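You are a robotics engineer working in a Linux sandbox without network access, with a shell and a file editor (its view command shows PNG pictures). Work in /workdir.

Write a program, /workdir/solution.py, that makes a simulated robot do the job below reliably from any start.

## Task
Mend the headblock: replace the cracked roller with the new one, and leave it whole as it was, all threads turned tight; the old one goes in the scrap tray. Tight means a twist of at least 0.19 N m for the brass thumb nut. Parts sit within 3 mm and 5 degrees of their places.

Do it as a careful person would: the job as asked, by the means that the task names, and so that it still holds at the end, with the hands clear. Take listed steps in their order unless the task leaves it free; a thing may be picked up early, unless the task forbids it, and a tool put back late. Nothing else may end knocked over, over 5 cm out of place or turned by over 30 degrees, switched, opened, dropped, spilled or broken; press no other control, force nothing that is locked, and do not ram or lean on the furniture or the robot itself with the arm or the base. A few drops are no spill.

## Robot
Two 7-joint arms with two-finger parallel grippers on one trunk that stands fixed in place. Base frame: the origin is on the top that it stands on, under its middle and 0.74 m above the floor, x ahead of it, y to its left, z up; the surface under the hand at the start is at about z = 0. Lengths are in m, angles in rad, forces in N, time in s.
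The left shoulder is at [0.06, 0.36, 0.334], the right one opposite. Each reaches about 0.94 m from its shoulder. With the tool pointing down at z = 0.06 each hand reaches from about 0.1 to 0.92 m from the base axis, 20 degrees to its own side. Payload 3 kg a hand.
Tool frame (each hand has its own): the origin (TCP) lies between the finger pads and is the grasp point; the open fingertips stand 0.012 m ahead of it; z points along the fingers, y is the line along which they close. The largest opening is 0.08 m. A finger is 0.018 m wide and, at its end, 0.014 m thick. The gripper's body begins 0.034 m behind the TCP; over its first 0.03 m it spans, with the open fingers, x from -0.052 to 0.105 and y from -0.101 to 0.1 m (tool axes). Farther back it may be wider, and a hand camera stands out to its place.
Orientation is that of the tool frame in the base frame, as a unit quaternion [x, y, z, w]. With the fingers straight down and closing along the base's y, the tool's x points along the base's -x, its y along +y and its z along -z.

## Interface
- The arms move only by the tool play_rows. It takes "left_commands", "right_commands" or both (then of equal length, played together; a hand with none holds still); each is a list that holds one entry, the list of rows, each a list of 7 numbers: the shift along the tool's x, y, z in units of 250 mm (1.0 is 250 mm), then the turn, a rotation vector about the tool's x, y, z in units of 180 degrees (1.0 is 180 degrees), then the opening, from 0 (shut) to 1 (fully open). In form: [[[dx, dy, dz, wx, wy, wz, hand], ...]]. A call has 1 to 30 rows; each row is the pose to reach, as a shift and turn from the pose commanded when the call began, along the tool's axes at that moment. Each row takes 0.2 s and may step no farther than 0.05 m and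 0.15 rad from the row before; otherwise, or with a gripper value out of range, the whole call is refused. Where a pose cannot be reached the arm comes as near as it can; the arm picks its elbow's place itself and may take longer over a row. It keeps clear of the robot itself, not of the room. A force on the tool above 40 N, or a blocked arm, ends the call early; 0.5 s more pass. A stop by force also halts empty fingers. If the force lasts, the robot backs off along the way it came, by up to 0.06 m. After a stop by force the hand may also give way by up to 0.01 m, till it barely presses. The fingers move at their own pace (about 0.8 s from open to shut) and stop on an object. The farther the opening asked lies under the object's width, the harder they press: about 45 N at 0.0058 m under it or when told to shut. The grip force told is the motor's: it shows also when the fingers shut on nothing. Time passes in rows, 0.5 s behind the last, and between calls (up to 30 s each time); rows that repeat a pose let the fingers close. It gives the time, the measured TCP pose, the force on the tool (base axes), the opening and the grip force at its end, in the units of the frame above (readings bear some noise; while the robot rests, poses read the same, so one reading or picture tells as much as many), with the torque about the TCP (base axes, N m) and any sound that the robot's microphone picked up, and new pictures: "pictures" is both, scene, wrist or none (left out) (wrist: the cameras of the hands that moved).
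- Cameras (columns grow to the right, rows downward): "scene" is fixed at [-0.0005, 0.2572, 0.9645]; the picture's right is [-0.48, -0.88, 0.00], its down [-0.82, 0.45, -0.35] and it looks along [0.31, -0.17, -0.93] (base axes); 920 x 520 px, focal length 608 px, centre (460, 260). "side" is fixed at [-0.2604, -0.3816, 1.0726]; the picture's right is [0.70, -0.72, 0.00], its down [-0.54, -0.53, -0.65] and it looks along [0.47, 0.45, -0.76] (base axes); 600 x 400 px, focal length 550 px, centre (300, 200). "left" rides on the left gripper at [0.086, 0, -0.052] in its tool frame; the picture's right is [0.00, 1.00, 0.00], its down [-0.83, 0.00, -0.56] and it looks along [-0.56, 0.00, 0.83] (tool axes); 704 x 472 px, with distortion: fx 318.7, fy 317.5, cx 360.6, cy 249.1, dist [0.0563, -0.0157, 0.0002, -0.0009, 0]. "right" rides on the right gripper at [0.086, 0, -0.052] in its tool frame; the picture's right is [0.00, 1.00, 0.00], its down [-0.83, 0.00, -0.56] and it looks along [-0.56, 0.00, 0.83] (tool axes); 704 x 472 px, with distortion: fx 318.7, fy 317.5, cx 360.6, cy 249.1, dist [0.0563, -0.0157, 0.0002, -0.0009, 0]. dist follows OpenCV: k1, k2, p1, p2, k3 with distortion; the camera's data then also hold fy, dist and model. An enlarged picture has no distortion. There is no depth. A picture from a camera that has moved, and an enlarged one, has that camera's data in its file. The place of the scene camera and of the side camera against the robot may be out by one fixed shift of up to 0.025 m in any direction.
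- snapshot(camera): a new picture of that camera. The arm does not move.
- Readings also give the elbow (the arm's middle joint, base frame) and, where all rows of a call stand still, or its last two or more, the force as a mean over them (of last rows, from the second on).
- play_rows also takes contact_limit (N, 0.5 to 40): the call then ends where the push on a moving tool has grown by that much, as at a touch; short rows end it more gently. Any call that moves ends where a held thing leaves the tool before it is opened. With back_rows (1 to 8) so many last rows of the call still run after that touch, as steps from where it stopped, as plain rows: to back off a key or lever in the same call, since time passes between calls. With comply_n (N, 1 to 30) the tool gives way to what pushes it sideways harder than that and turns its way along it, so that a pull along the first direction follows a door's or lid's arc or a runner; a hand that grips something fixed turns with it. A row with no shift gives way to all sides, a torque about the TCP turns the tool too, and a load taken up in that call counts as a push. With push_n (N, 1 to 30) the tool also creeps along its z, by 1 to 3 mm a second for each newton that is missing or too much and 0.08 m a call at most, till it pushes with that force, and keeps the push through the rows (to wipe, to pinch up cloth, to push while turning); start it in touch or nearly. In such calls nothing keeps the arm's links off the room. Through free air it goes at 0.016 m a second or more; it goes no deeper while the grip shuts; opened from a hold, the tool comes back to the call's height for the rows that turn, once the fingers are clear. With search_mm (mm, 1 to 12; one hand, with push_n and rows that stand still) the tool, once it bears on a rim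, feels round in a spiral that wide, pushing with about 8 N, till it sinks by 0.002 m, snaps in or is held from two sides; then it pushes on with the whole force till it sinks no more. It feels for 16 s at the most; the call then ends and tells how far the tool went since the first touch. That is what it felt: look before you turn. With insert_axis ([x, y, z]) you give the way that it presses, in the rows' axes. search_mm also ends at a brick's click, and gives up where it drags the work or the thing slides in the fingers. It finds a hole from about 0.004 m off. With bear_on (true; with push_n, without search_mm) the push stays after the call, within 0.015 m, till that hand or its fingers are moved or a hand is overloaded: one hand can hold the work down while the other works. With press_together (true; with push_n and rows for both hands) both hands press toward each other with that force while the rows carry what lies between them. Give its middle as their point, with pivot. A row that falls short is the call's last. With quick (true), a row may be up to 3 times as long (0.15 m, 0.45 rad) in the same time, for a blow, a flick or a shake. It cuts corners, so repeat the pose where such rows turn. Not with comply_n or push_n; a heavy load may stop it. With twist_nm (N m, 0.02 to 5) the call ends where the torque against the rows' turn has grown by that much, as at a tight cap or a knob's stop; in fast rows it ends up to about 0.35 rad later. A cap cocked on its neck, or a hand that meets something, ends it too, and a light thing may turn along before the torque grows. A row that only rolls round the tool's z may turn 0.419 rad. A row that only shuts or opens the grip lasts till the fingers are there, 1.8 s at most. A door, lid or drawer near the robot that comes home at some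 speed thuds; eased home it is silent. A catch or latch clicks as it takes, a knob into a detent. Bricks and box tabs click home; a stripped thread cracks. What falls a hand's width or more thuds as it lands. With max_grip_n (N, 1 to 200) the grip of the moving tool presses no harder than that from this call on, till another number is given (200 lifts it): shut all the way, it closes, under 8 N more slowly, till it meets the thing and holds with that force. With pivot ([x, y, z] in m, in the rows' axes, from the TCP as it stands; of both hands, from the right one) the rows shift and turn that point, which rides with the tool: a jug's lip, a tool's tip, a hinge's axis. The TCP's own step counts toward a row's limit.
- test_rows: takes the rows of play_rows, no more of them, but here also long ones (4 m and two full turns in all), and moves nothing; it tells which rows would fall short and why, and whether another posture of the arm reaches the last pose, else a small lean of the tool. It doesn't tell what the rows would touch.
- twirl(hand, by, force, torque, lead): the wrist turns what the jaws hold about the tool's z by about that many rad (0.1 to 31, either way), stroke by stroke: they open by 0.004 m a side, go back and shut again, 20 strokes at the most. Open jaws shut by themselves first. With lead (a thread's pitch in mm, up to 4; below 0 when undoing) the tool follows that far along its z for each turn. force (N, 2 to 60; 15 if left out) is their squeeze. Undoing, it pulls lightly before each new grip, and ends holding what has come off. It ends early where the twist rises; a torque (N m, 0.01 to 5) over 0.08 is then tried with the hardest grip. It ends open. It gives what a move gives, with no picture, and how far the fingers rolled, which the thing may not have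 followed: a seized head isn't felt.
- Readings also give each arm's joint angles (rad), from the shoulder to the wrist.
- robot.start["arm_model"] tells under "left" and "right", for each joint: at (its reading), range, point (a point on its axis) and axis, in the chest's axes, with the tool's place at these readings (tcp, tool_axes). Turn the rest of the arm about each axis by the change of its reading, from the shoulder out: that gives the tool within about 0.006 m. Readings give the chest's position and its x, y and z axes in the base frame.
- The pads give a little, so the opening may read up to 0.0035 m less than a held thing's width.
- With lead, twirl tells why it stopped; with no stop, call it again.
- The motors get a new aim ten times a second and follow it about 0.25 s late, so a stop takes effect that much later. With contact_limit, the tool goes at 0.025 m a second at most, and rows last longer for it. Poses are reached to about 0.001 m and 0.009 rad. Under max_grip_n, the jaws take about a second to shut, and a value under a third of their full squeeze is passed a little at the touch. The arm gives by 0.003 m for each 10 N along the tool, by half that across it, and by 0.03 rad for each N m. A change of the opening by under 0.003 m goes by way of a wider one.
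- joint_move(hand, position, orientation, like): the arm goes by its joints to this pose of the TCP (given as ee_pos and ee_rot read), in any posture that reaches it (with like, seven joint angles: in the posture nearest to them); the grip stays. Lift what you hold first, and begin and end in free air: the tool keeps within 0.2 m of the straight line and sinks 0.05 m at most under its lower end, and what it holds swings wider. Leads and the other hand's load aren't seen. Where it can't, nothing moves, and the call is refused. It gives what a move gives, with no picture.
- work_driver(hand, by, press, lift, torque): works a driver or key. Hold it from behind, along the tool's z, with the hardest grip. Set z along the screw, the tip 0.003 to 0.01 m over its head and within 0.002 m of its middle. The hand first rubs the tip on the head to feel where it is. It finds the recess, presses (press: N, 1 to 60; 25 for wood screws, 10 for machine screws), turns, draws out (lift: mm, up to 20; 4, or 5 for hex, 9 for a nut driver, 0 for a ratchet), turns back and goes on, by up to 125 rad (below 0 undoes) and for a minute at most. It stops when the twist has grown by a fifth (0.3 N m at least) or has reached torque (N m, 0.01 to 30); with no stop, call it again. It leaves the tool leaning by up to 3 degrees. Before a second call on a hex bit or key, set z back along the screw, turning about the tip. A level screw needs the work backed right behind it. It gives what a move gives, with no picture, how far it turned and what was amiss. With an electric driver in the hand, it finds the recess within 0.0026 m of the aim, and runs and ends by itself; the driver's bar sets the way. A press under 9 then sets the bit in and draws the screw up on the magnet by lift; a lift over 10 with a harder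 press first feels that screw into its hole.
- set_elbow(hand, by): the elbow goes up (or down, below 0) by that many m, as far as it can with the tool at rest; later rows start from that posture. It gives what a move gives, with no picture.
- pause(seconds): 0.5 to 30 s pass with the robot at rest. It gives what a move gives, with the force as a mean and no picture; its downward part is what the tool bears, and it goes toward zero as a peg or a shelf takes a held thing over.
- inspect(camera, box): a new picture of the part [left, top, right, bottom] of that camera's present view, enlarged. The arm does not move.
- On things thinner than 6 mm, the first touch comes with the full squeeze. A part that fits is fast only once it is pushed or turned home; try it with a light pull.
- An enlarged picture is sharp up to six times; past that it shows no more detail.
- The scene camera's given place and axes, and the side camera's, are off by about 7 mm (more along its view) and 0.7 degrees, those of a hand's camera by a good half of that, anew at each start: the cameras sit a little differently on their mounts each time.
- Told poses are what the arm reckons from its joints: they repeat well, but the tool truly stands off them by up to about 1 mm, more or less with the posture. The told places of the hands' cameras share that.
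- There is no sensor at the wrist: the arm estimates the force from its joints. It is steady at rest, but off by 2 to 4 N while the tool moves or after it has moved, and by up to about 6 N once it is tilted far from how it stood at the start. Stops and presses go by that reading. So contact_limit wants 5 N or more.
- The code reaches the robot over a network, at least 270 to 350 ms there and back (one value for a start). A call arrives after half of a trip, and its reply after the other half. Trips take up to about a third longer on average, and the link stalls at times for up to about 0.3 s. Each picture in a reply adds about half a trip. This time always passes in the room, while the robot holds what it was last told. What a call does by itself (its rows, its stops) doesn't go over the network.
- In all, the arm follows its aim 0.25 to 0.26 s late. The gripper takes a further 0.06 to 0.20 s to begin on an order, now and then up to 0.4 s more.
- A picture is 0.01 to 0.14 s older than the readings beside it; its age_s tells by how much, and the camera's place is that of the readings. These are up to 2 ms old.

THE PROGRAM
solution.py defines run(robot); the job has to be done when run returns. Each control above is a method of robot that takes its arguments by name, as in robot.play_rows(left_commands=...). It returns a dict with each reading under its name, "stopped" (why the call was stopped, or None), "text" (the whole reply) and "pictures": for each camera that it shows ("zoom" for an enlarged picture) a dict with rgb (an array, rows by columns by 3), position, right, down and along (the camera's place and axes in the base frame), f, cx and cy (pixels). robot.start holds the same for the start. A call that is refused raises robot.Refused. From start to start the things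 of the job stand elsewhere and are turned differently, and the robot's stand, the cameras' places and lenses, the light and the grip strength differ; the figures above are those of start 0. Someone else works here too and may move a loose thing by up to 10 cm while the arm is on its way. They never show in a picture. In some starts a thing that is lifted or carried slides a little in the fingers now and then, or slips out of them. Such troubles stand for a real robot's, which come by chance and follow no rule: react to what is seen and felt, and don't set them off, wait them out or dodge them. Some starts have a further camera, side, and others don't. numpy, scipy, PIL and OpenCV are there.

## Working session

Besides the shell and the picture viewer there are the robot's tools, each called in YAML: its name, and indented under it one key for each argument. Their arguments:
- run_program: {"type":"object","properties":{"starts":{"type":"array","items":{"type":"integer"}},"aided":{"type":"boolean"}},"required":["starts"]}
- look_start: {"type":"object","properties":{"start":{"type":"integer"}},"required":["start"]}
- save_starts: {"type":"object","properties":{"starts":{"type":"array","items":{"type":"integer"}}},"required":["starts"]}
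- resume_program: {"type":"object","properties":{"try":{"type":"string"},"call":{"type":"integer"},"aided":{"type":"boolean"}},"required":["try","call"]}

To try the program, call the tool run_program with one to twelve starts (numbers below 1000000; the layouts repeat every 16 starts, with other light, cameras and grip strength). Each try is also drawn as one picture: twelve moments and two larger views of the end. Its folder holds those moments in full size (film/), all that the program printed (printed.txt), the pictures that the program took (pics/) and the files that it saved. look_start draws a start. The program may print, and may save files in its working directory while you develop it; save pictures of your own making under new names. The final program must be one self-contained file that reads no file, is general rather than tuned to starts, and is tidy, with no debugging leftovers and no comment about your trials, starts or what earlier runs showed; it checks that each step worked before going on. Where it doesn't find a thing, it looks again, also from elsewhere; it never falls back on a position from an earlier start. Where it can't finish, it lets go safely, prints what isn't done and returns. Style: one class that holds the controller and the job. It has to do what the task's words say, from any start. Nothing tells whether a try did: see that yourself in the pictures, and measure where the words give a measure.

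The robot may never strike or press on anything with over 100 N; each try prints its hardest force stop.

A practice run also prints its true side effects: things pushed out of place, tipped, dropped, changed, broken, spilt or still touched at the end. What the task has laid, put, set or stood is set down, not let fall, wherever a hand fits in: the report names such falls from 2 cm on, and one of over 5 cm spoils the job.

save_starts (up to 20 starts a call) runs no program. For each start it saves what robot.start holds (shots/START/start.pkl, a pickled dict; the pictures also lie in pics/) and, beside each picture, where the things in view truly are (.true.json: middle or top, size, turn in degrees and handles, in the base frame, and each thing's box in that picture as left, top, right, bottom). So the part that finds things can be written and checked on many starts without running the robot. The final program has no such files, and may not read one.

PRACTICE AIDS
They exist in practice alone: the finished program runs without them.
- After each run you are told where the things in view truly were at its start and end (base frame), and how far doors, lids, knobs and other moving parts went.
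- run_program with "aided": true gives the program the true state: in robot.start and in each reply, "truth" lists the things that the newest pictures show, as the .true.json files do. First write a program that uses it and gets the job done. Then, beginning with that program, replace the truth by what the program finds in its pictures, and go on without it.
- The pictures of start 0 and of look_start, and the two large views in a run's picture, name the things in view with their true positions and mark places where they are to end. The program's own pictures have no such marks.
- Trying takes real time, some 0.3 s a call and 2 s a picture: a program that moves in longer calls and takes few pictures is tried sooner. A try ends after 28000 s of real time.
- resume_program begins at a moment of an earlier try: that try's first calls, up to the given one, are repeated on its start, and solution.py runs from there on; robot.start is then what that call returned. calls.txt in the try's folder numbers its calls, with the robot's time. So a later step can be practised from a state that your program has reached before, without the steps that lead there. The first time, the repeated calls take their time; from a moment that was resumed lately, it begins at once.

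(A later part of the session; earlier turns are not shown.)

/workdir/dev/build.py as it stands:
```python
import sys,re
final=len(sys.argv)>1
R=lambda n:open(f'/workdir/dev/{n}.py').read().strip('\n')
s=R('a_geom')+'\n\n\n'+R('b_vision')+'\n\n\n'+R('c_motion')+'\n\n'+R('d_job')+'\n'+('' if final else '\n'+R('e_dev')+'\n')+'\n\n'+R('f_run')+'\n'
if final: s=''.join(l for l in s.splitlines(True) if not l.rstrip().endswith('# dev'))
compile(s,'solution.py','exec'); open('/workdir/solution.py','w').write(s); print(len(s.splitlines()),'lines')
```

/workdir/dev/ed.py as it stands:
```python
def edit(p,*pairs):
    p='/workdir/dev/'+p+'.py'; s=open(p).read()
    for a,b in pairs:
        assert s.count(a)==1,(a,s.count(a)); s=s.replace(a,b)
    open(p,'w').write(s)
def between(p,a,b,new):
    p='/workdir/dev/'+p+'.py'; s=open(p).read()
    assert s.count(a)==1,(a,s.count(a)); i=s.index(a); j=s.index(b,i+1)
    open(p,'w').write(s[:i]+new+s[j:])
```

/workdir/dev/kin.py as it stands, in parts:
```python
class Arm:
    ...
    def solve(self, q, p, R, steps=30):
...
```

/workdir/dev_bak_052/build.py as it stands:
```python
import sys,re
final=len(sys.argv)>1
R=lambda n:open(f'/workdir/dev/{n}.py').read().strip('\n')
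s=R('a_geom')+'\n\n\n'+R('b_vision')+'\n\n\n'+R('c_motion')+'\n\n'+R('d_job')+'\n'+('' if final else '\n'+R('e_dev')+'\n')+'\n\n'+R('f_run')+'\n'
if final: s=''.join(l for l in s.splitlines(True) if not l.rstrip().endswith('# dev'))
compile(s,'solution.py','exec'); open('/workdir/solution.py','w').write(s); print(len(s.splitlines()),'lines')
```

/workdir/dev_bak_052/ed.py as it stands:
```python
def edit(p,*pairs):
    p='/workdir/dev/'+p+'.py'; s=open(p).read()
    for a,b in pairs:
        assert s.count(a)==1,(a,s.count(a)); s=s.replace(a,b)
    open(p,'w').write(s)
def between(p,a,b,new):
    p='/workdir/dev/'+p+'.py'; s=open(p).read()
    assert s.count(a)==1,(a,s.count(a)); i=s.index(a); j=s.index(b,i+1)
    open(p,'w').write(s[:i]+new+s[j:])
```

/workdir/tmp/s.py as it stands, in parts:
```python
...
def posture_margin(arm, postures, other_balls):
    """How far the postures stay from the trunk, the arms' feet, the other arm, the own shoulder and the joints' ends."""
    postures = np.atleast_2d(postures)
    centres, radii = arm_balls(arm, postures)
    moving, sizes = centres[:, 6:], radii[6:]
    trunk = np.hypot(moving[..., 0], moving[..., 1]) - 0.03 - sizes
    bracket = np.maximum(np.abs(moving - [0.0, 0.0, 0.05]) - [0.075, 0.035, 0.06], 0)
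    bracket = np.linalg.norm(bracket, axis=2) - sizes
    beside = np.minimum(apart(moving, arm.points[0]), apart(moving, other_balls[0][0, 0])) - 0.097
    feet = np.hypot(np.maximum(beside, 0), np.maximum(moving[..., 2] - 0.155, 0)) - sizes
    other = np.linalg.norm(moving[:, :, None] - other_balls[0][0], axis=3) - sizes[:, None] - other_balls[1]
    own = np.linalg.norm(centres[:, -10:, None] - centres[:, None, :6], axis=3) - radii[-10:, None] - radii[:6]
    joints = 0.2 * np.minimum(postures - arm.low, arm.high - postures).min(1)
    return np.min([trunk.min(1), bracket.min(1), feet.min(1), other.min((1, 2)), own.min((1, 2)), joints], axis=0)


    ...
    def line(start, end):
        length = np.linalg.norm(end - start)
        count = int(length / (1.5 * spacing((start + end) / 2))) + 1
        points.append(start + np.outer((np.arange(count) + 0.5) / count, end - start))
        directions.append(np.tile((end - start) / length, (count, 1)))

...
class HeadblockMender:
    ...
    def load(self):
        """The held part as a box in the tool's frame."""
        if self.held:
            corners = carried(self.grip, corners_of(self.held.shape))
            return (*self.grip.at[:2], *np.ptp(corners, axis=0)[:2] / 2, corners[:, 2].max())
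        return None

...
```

View /workdir/tmp/a.png

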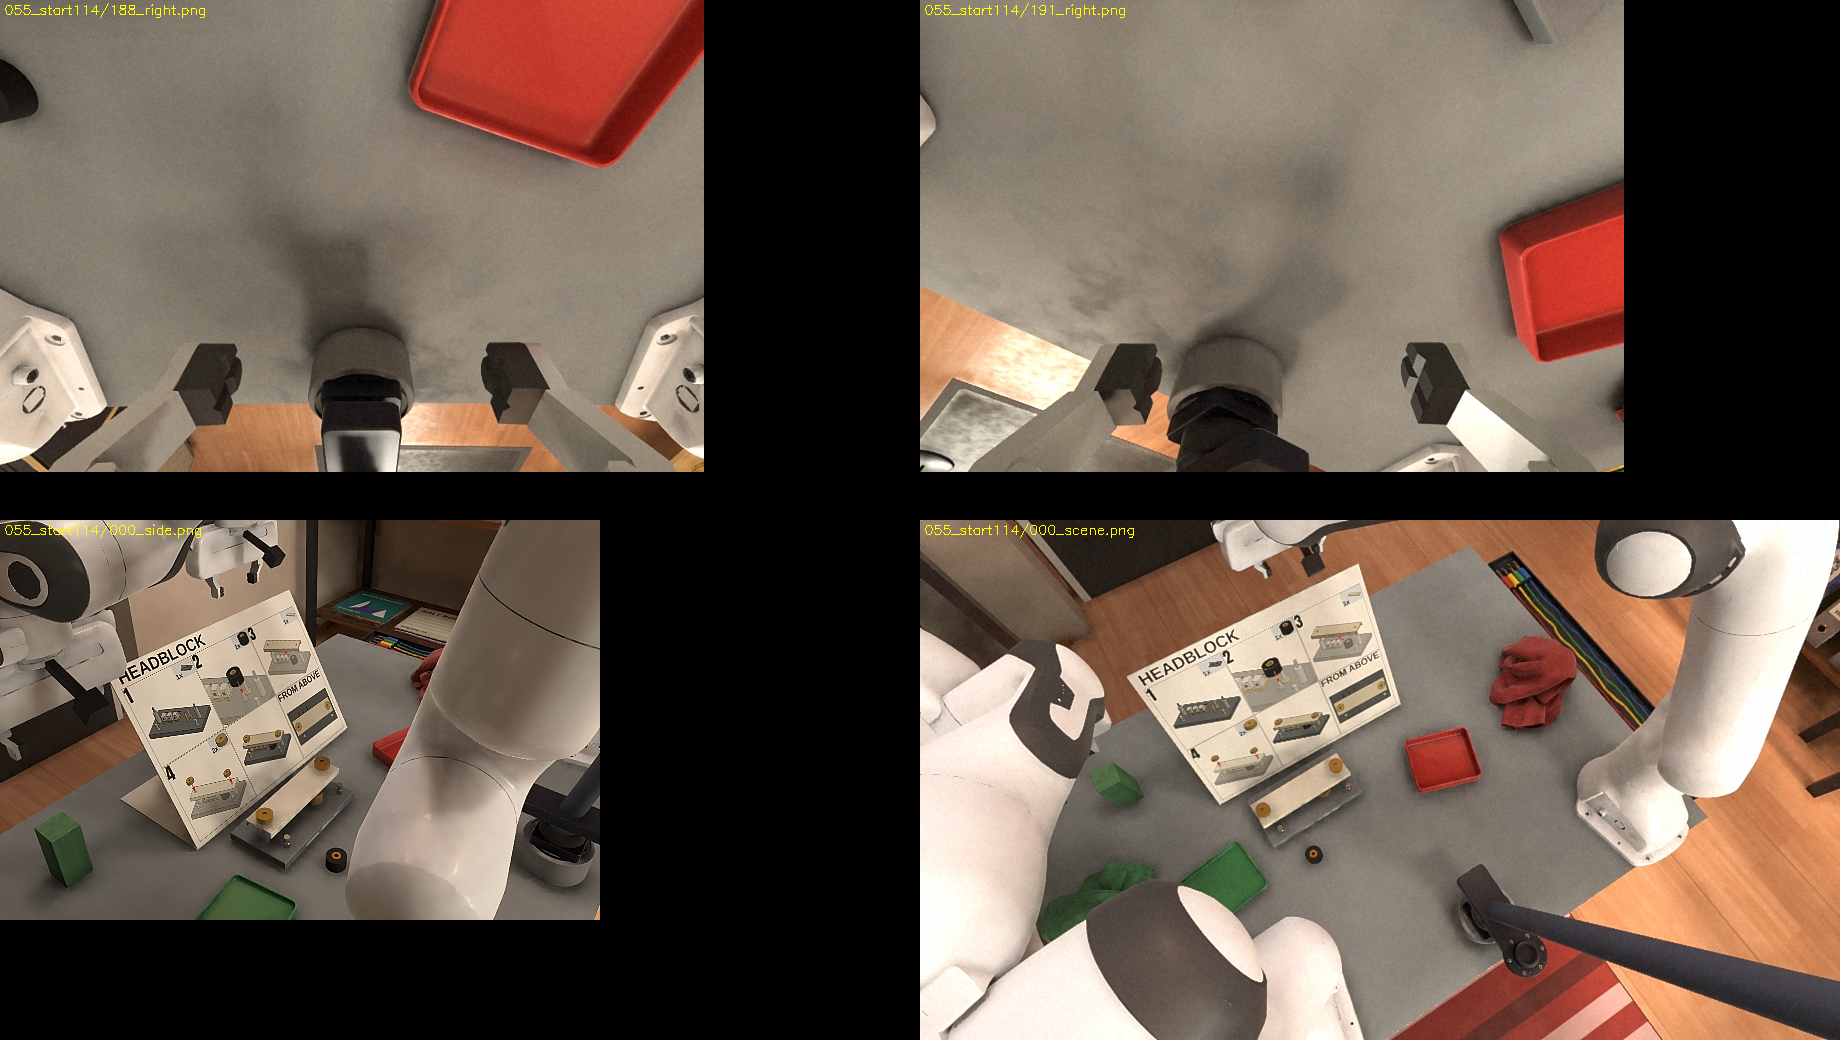

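```bash
cd /workdir; python3 - <<'E'
import cv2, numpy as np
R='runs/055_start114/pics/'
def crop(f,b,s,g=0.5):
    im=cv2.imread(R+f)[b[1]:b[3],b[0]:b[2]]
    im=(255*(im/255.)**g).astype(np.uint8)
    im=cv2.resize(im,None,fx=s,fy=s,interpolation=cv2.INTER_CUBIC)
    for x in range(b[0]//20*20+20,b[2],20): cv2.putText(im,str(x),((x-b[0])*s,12),0,0.35,(0,255,255)); cv2.line(im,((x-b[0])*s,0),((x-b[0])*s,20),(0,255,255))
    for y in range(b[1]//20*20+20,b[3],20): cv2.putText(im,str(y),(0,(y-b[1])*s),0,0.35,(0,255,255)); cv2.line(im,(0,(y-b[1])*s),(30,(y-b[1])*s),(0,255,255))
    return im
a=crop('188_right.png',(280,312,440,472),4);b=crop('191_right.png',(235,312,395,472),4);c=crop('000_scene.png',(500,320,660,480),4)
cv2.imwrite('tmp/a.png',np.hstack([a,b,c]))
E
cat runs/055_start114/pics/000_scene.json
```

```text
{"position": [0.0431, 0.1748, 0.9322], "right": [-0.5214, -0.8533, 0.0], "down": [-0.8032, 0.4908, -0.3376], "along": [0.2881, -0.176, -0.9413], "f": 496.6, "cx": 460.0, "cy": 260.0, "age_s": 0.081}
```

View /workdir/tmp/a.png

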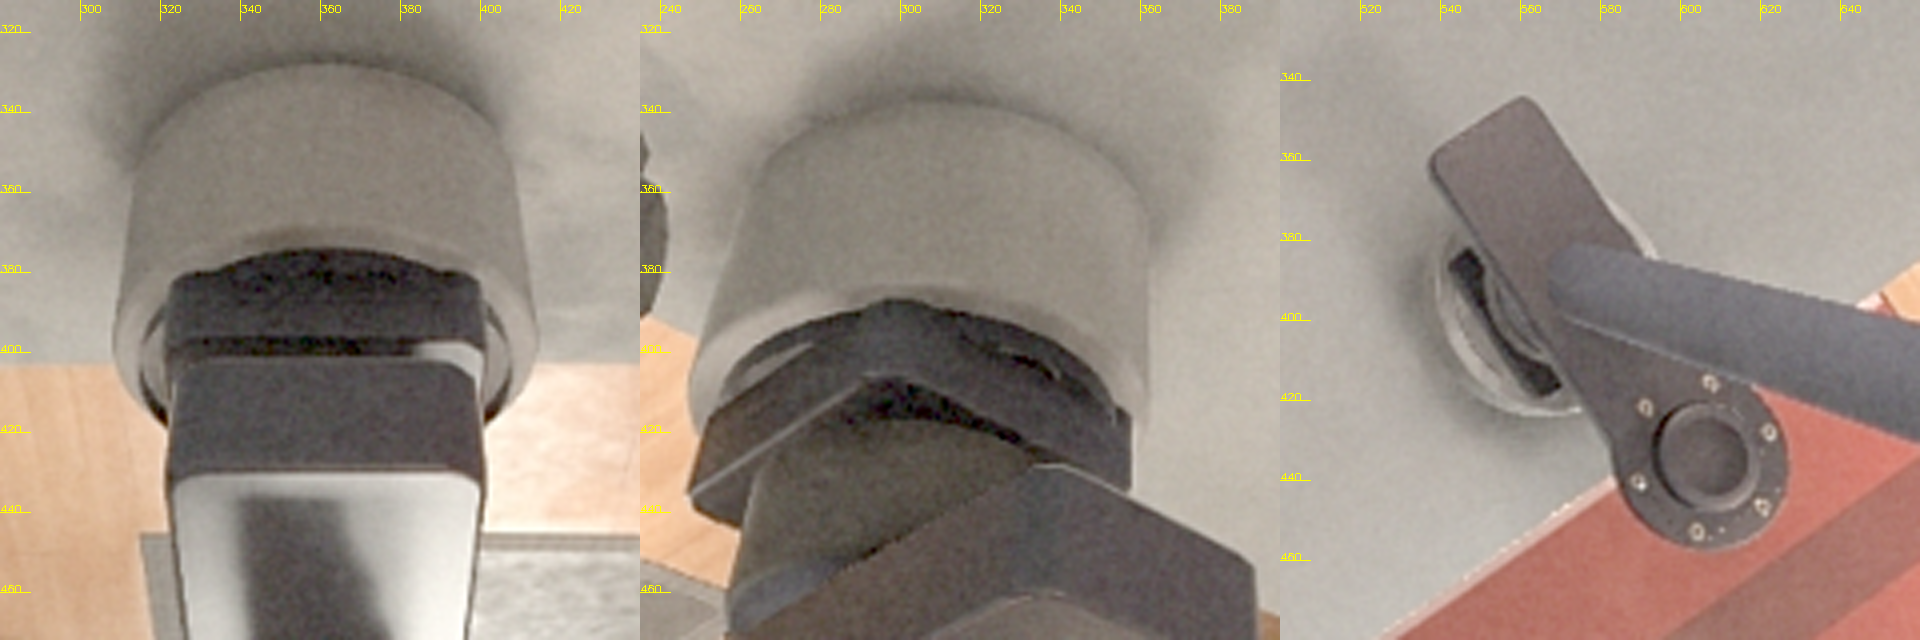

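```bash
cd /workdir; python3 - <<'E'
import cv2, numpy as np, json
R='runs/055_start114/pics/'
def ray(n,p):
    j=json.load(open(R+n+'.json'))
    K=np.array([[j['f'],0,j['cx']],[0,j.get('fy',j['f']),j['cy']],[0,0,1]])
    x,y=cv2.undistortPoints(np.array([[p]],float),K,np.array(j.get('dist',[0]*5),float))[0,0]
    d=np.array(j['along'])+x*np.array(j['right'])+y*np.array(j['down'])
    return np.array(j['position']),d/np.linalg.norm(d)
def tri(rs):
    A=sum(np.eye(3)-np.outer(d,d) for o,d in rs); b=sum((np.eye(3)-np.outer(d,d))@o for o,d in rs)
    p=np.linalg.solve(A,b); return p.round(4),[round(np.linalg.norm(np.cross(p-o,d)),4) for o,d in rs]
print(tri([ray('188_right',(323,431)),ray('191_right',(335,461))]))
print(tri([ray('188_right',(323,402)),ray('191_right',(335,428))]))
print(tri([ray('188_right',(323,431)),ray('191_right',(335,461)),ray('000_scene',(537,359))]))
E
```

```text
(array([0.0717, 0.0235, 0.1064]), [np.float64(0.0), np.float64(0.0)])
(array([0.0722, 0.0254, 0.0883]), [np.float64(0.0005), np.float64(0.0005)])
(array([0.0773, 0.0169, 0.1097]), [np.float64(0.0059), np.float64(0.0092), np.float64(0.0141)])
```

```bash
cd /workdir; python3 - <<'E'
import sys; sys.path.insert(0,'dev')
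from ed import *
edit('a_geom',("[0.075, 0.035, 0.06], 0)","[0.072, 0.025, 0.057], 0)"))
E
python3 dev/build.py; cat dev/off.py; grep -v sight runs/054_start249/log.txt | grep -n -A40 "STEP put the cover on" | cut -c1-170 | head -90
```

```text
1870 lines
# offline controller from a recorded state
exec(open('/workdir/dev/lib.py').read())
exec(compile(open('/workdir/solution.py').read(),'solution.py','exec'))
def mender(run,n,layout=None):
    S=states('/workdir/runs/'+run); st=[s for s in S if s['shot']==n][0]
    m=HeadblockMender.__new__(HeadblockMender); m.offsets={h:np.zeros(3) for h in SIDE}; m.__dict__.update(st)
    if 'tools' not in st: m.take_readings(m.state)
    m.empty=np.unpackbits(st['empty'])[:ROOM[...,0].size].reshape(ROOM.shape[:3]).astype(bool)
    lay=int(run.split('start')[1])%16
    start=pickle.load(open(f'/workdir/shots/{lay}/start.pkl','rb'))
    m.arms={h:read_arm(start,h) for h in SIDE}
    for p in m.parts: p.shape={'nut':NUT,'cover':COVER,'cracked roller':OLD_ROLLER,'new roller':NEW_ROLLER}[p.name]
    m.note=lambda *a: print(*a); m.record=lambda: None
    return m
def plot(m,extra=(),size=1.0):
    im=np.full((int(700*size),int(1100*size),3),255,np.uint8)
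    px=lambda p:(int((0.58-p[1])*1000*size),int((0.66-p[0])*1000*size))
    for p in m.tops(): c=int(max(0,220-p[2]*2500)); cv2.circle(im,px(p),max(1,int(3*size)),(c,c,c),-1)
    for a in m.arms.values(): cv2.circle(im,px(a.points[0]),int(100*size),(255,0,0),1)
    for pts,col in extra: cv2.polylines(im,[np.array([px(p) for p in pts])],True,col,1)
    return im
184:665.8 STEP put the cover on
185-673.9 look 58 [0.2803 0.0499 0.36  ] [-0.1 -0.7]
186-678.3 look 59 [ 0.2997 -0.1507  0.42  ] [-0.1 -0.7]
187-681.7 look 60 [0.3    0.1205 0.3994] [-0.1 -0.7]
188-681.7 plan 1 margin 0.036 room 0.028 [0.4404 0.2496 0.0137] yaw -60 lean 0.00
189-688.0 look 61 [0.4402 0.2505 0.1336] [-0.1 -0.7]
190-690.7 look 62 [0.4402 0.249  0.0539] [-0.1 -0.7]
191-690.7 fetch cover q 0.92 [0.4406 0.2491 0.0054] [ 0.1928  0.0864 -0.1084] 
192-695.3 lower gap 0.1 off [ 0.4 -0.1] [0.1 1.1 0.9]
193-697.0 shut 38 0.0497 36.5 [-0.2  0.7  1. ]
194-699.0 plan 2 margin 0.008 room 0.081 [0.2604 0.0386 0.12  ] yaw -73 lean 0.00
195-711.1 look 63 [0.2604 0.0382 0.1201] [-0.1 -0.7]
196-711.1 grip cover q 0.75 [-0.0118 -0.1275 -0.0335 -0.003  -0.1057  0.5515] w 0.0497 
197-711.1 block q 0.60 s 195 [0.1633 0.0105 0.0001] [-1.1391  0.0587  0.0853] turn -0.27 
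198-711.1 TROUBLE the arm finds no way to the cover
199-714.5 plan 18 margin 0.014 room 0.014 [0.1799 0.2303 0.0179] yaw 90 lean 0.00
200-721.5 look 64 [0.1796 0.2307 0.0533] [-0.1 -0.7]
201-721.5 grip cover q 0.80 [-0.1952  0.0935 -0.1127  0.0002 -0.3986 -0.2294] w 0.0497 
202-726.0 stop stopped in row 10 (right hand): the force on the tool changed by as much as was asked; the commanded pose now lies on the row's line, as far along as the t
203-726.0 lower gap -0.5 off [-0.1  0.8] [0.7 0.  0. ]
204:730.2 STEP put the cover on
205-735.9 look 65 [0.2797 0.0504 0.3602] [-0.1 -0.7]
206-740.4 look 66 [ 0.3007 -0.1498  0.42  ] [-0.1 -0.7]
207-743.7 look 67 [0.2987 0.1203 0.3998] [-0.1 -0.7]
208-743.7 block q 0.55 s 400 [0.1625 0.0095 0.    ] [-0.8002 -1.033   0.0269] turn 0.15 
209-753.6 HAND left
210-757.5 TROUBLE the arm finds no way to the cover
211:759.2 STEP put the cover on
212-763.7 look 68 [ 0.2803 -0.0499  0.3602] [-0.2  0.5]
213-768.2 look 69 [0.2995 0.1494 0.4196] [-0.2  0.4]
214-771.5 look 70 [ 0.3004 -0.1205  0.4003] [-0.2  0.4]
215-771.5 block q 0.57 s 410 [ 0.1635  0.0116 -0.0001] [ 1.064   2.0976 -0.1269] turn 0.50 
216-779.4 HAND right
217-782.4 plan 1 margin 0.013 room 0.009 [0.1799 0.2308 0.0135] yaw 90 lean 0.00
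218-786.0 look 71 [0.1791 0.2312 0.1332] [-0.1 -0.7]
219-788.1 look 72 [0.1739 0.2312 0.054 ] [-0.1 -0.7]
220-788.1 fetch cover q 0.96 [0.1736 0.2311 0.0051] [-0.0068  0.0088 -0.3289] 
221-792.5 lower gap -0.5 off [ 0.1 -0.2] [-1.6  0.2  0.5]
222-794.2 shut 38 0.0497 35.4 [-1.1  0.1  0.8]
223-796.2 plan 2 margin 0.008 room 0.050 [0.2592 0.0408 0.12  ] yaw -73 lean 0.00
224-804.6 look 73 [0.2587 0.0403 0.1199] [-0.1 -0.7]
225-804.6 grip cover q 0.20 [-0.2758  0.0329 -3.5078  0.014  14.9347 -0.1501] w 0.0499 
226-804.6 block q 0.19 s 60 [ 0.1624  0.0104 -0.0001] [-1.0962 -1.1347 -0.0822] turn -0.11 
227-804.6 TROUBLE the seat of the cover does not show
228-808.5 plan 62 margin 0.028 room 0.029 [0.44   0.2501 0.0177] yaw -90 lean -0.00
229-812.0 look 74 [0.4399 0.2505 0.0541] [-0.1 -0.7]
230-812.0 grip cover q 0.10 [ 0.7575 -0.0207  2.6803  0.0059 14.774  -0.0526] w 0.0498 
231-817.5 stop stopped in row 11 (right hand): the force on the tool changed by as much as was asked; the commanded pose now lies on the row's line, as far along as the t
232-817.5 lower gap -0.5 off [ 0.1 -0.7] [ 1.5 -1.  -0.1]
233:821.6 STEP put the cover on
234-832.7 look 75 [0.2803 0.0501 0.3597] [-0.1 -0.7]
235-837.1 look 76 [ 0.2993 -0.1499  0.42  ] [-0.1 -0.7]
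236-840.4 look 77 [0.2999 0.1202 0.3998] [-0.1 -0.7]
237-840.4 block q 0.55 s 404 [0.1625 0.0098 0.0001] [-1.0749 -1.8244  0.0951] turn -0.40 
238-840.4 plan 0 margin 0.145 room 0.015 [0.4401 0.2493 0.0135] yaw 90 lean 0.00
239-847.1 look 78 [0.4404 0.2489 0.1331] [-0.1 -0.7]
240-849.2 look 79 [0.4412 0.2497 0.0544] [-0.1 -0.7]
241-849.2 fetch cover q 0.94 [0.4409 0.2498 0.0053] [ 0.2629  0.0502 -0.1709] 
242-853.6 lower gap 0.2 off [ 0.4 -0.2] [-0.2 -0.1 -1.2]
243-855.1 shut 38 0.0497 36.0 [ 1.2 -0.8 -0.5]
244-857.2 plan 0 margin 0.091 room 0.081 [0.2584 0.038  0.12  ] yaw 107 lean 0.00
245-861.3 look 80 [0.2589 0.0378 0.1197] [-0.1 -0.7]
246-861.3 grip cover q 0.75 [ 0.4717 -0.0498 -0.2849 -0.0024 -0.2561  0.3987] w 0.0497 
247-861.3 block q 0.56 s 170 [0.1636 0.0109 0.0003] [1.0982 1.169  0.3428] turn 0.22 
248-861.3 plan 0 margin -0.009 room 0.009 [0.1634 0.0112 0.0607] yaw 107 lean 0.00
249-864.3 look 81 [0.1636 0.011  0.1102] [-0.1 -0.7]
250-864.3 grip cover q 0.79 [ 0.0864 -0.043   0.1406  0.0155  0.1925  0.0668] w 0.0497 
251-864.3 block q 0.52 s 159 [0.1633 0.0112 0.0001] [-0.2953  0.2438  0.1095] turn 0.01 
252-868.4 stop stopped in row 6 (right hand): the force on the tool changed by as much as was asked; the commanded pose now lies on the row's line, as far along as the to
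253-868.4 lower gap 15.4 off [0.8 0.2] [ 0.2 -0.6 -2. ]
254-868.4 look 82 [0.1635 0.0117 0.0762] [-0.1 -0.7]
255-868.4 grip cover q 0.78 [ 0.0381  0.0097 -0.077   0.0128 -0.0043 -0.0048] w 0.0497 
256-872.8 stop stopped in row 2 (right hand): it sank and bears again, or is held from two sides; the commanded pose is now the measured one [0.1638 0.0109 0.0605] [0.163
257-872.8 look 83 [0.1636 0.0111 0.0604] [-0.1 -0.7]
258-872.8 grip cover q 0.80 [-0.044   0.0304 -0.0334  0.0054  0.0763  0.0024] w 0.0495 
259-872.8 felt gap -0.3 [ 0.5679 -0.4292 -0.4239]
260-876.3 look 84 [0.1633 0.0112 0.1006] [-0.2 -0.7]
261-878.5 look 85 [0.1628 0.0108 0.1807] [-0.2 -0.7]
262-878.5 seated cover q 0.93 [-0.5997 -0.6219 -0.1441] tilt 1.4 
263-878.5 STEP do up the first nut
264-885.1 look 86 [0.2793 0.0499 0.3605] [-0.2 -0.7]
265-889.6 look 87 [ 0.2994 -0.1489  0.4198] [-0.2 -0.7]
266-892.9 look 88 [0.3003 0.1201 0.4004] [-0.2 -0.7]
267-892.9 plan 2 margin 0.047 room 0.019 [ 0.3004 -0.0703  0.0147] yaw 152 lean 0.00
268-898.2 look 89 [ 0.3012 -0.0704  0.1346] [-0.2 -0.7]
269-900.2 look 90 [ 0.2996 -0.0694  0.0551] [-0.2 -0.7]
270-900.2 fetch nut q 0.94 [ 0.2998 -0.07    0.007 ] [ 0.0742 -0.1387  0.0577] 
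271-904.6 lower gap -0.0 off [ 0.3 -0. ] [ 1.9 -0.3 -1. ]
272-906.3 shut 38 0.026 34.0 [ 1.8 -1.1 -1. ]
273-908.4 plan 11 margin 0.036 room 0.008 [0.141  0.0858 0.0781] yaw 174 lean 0.00
```

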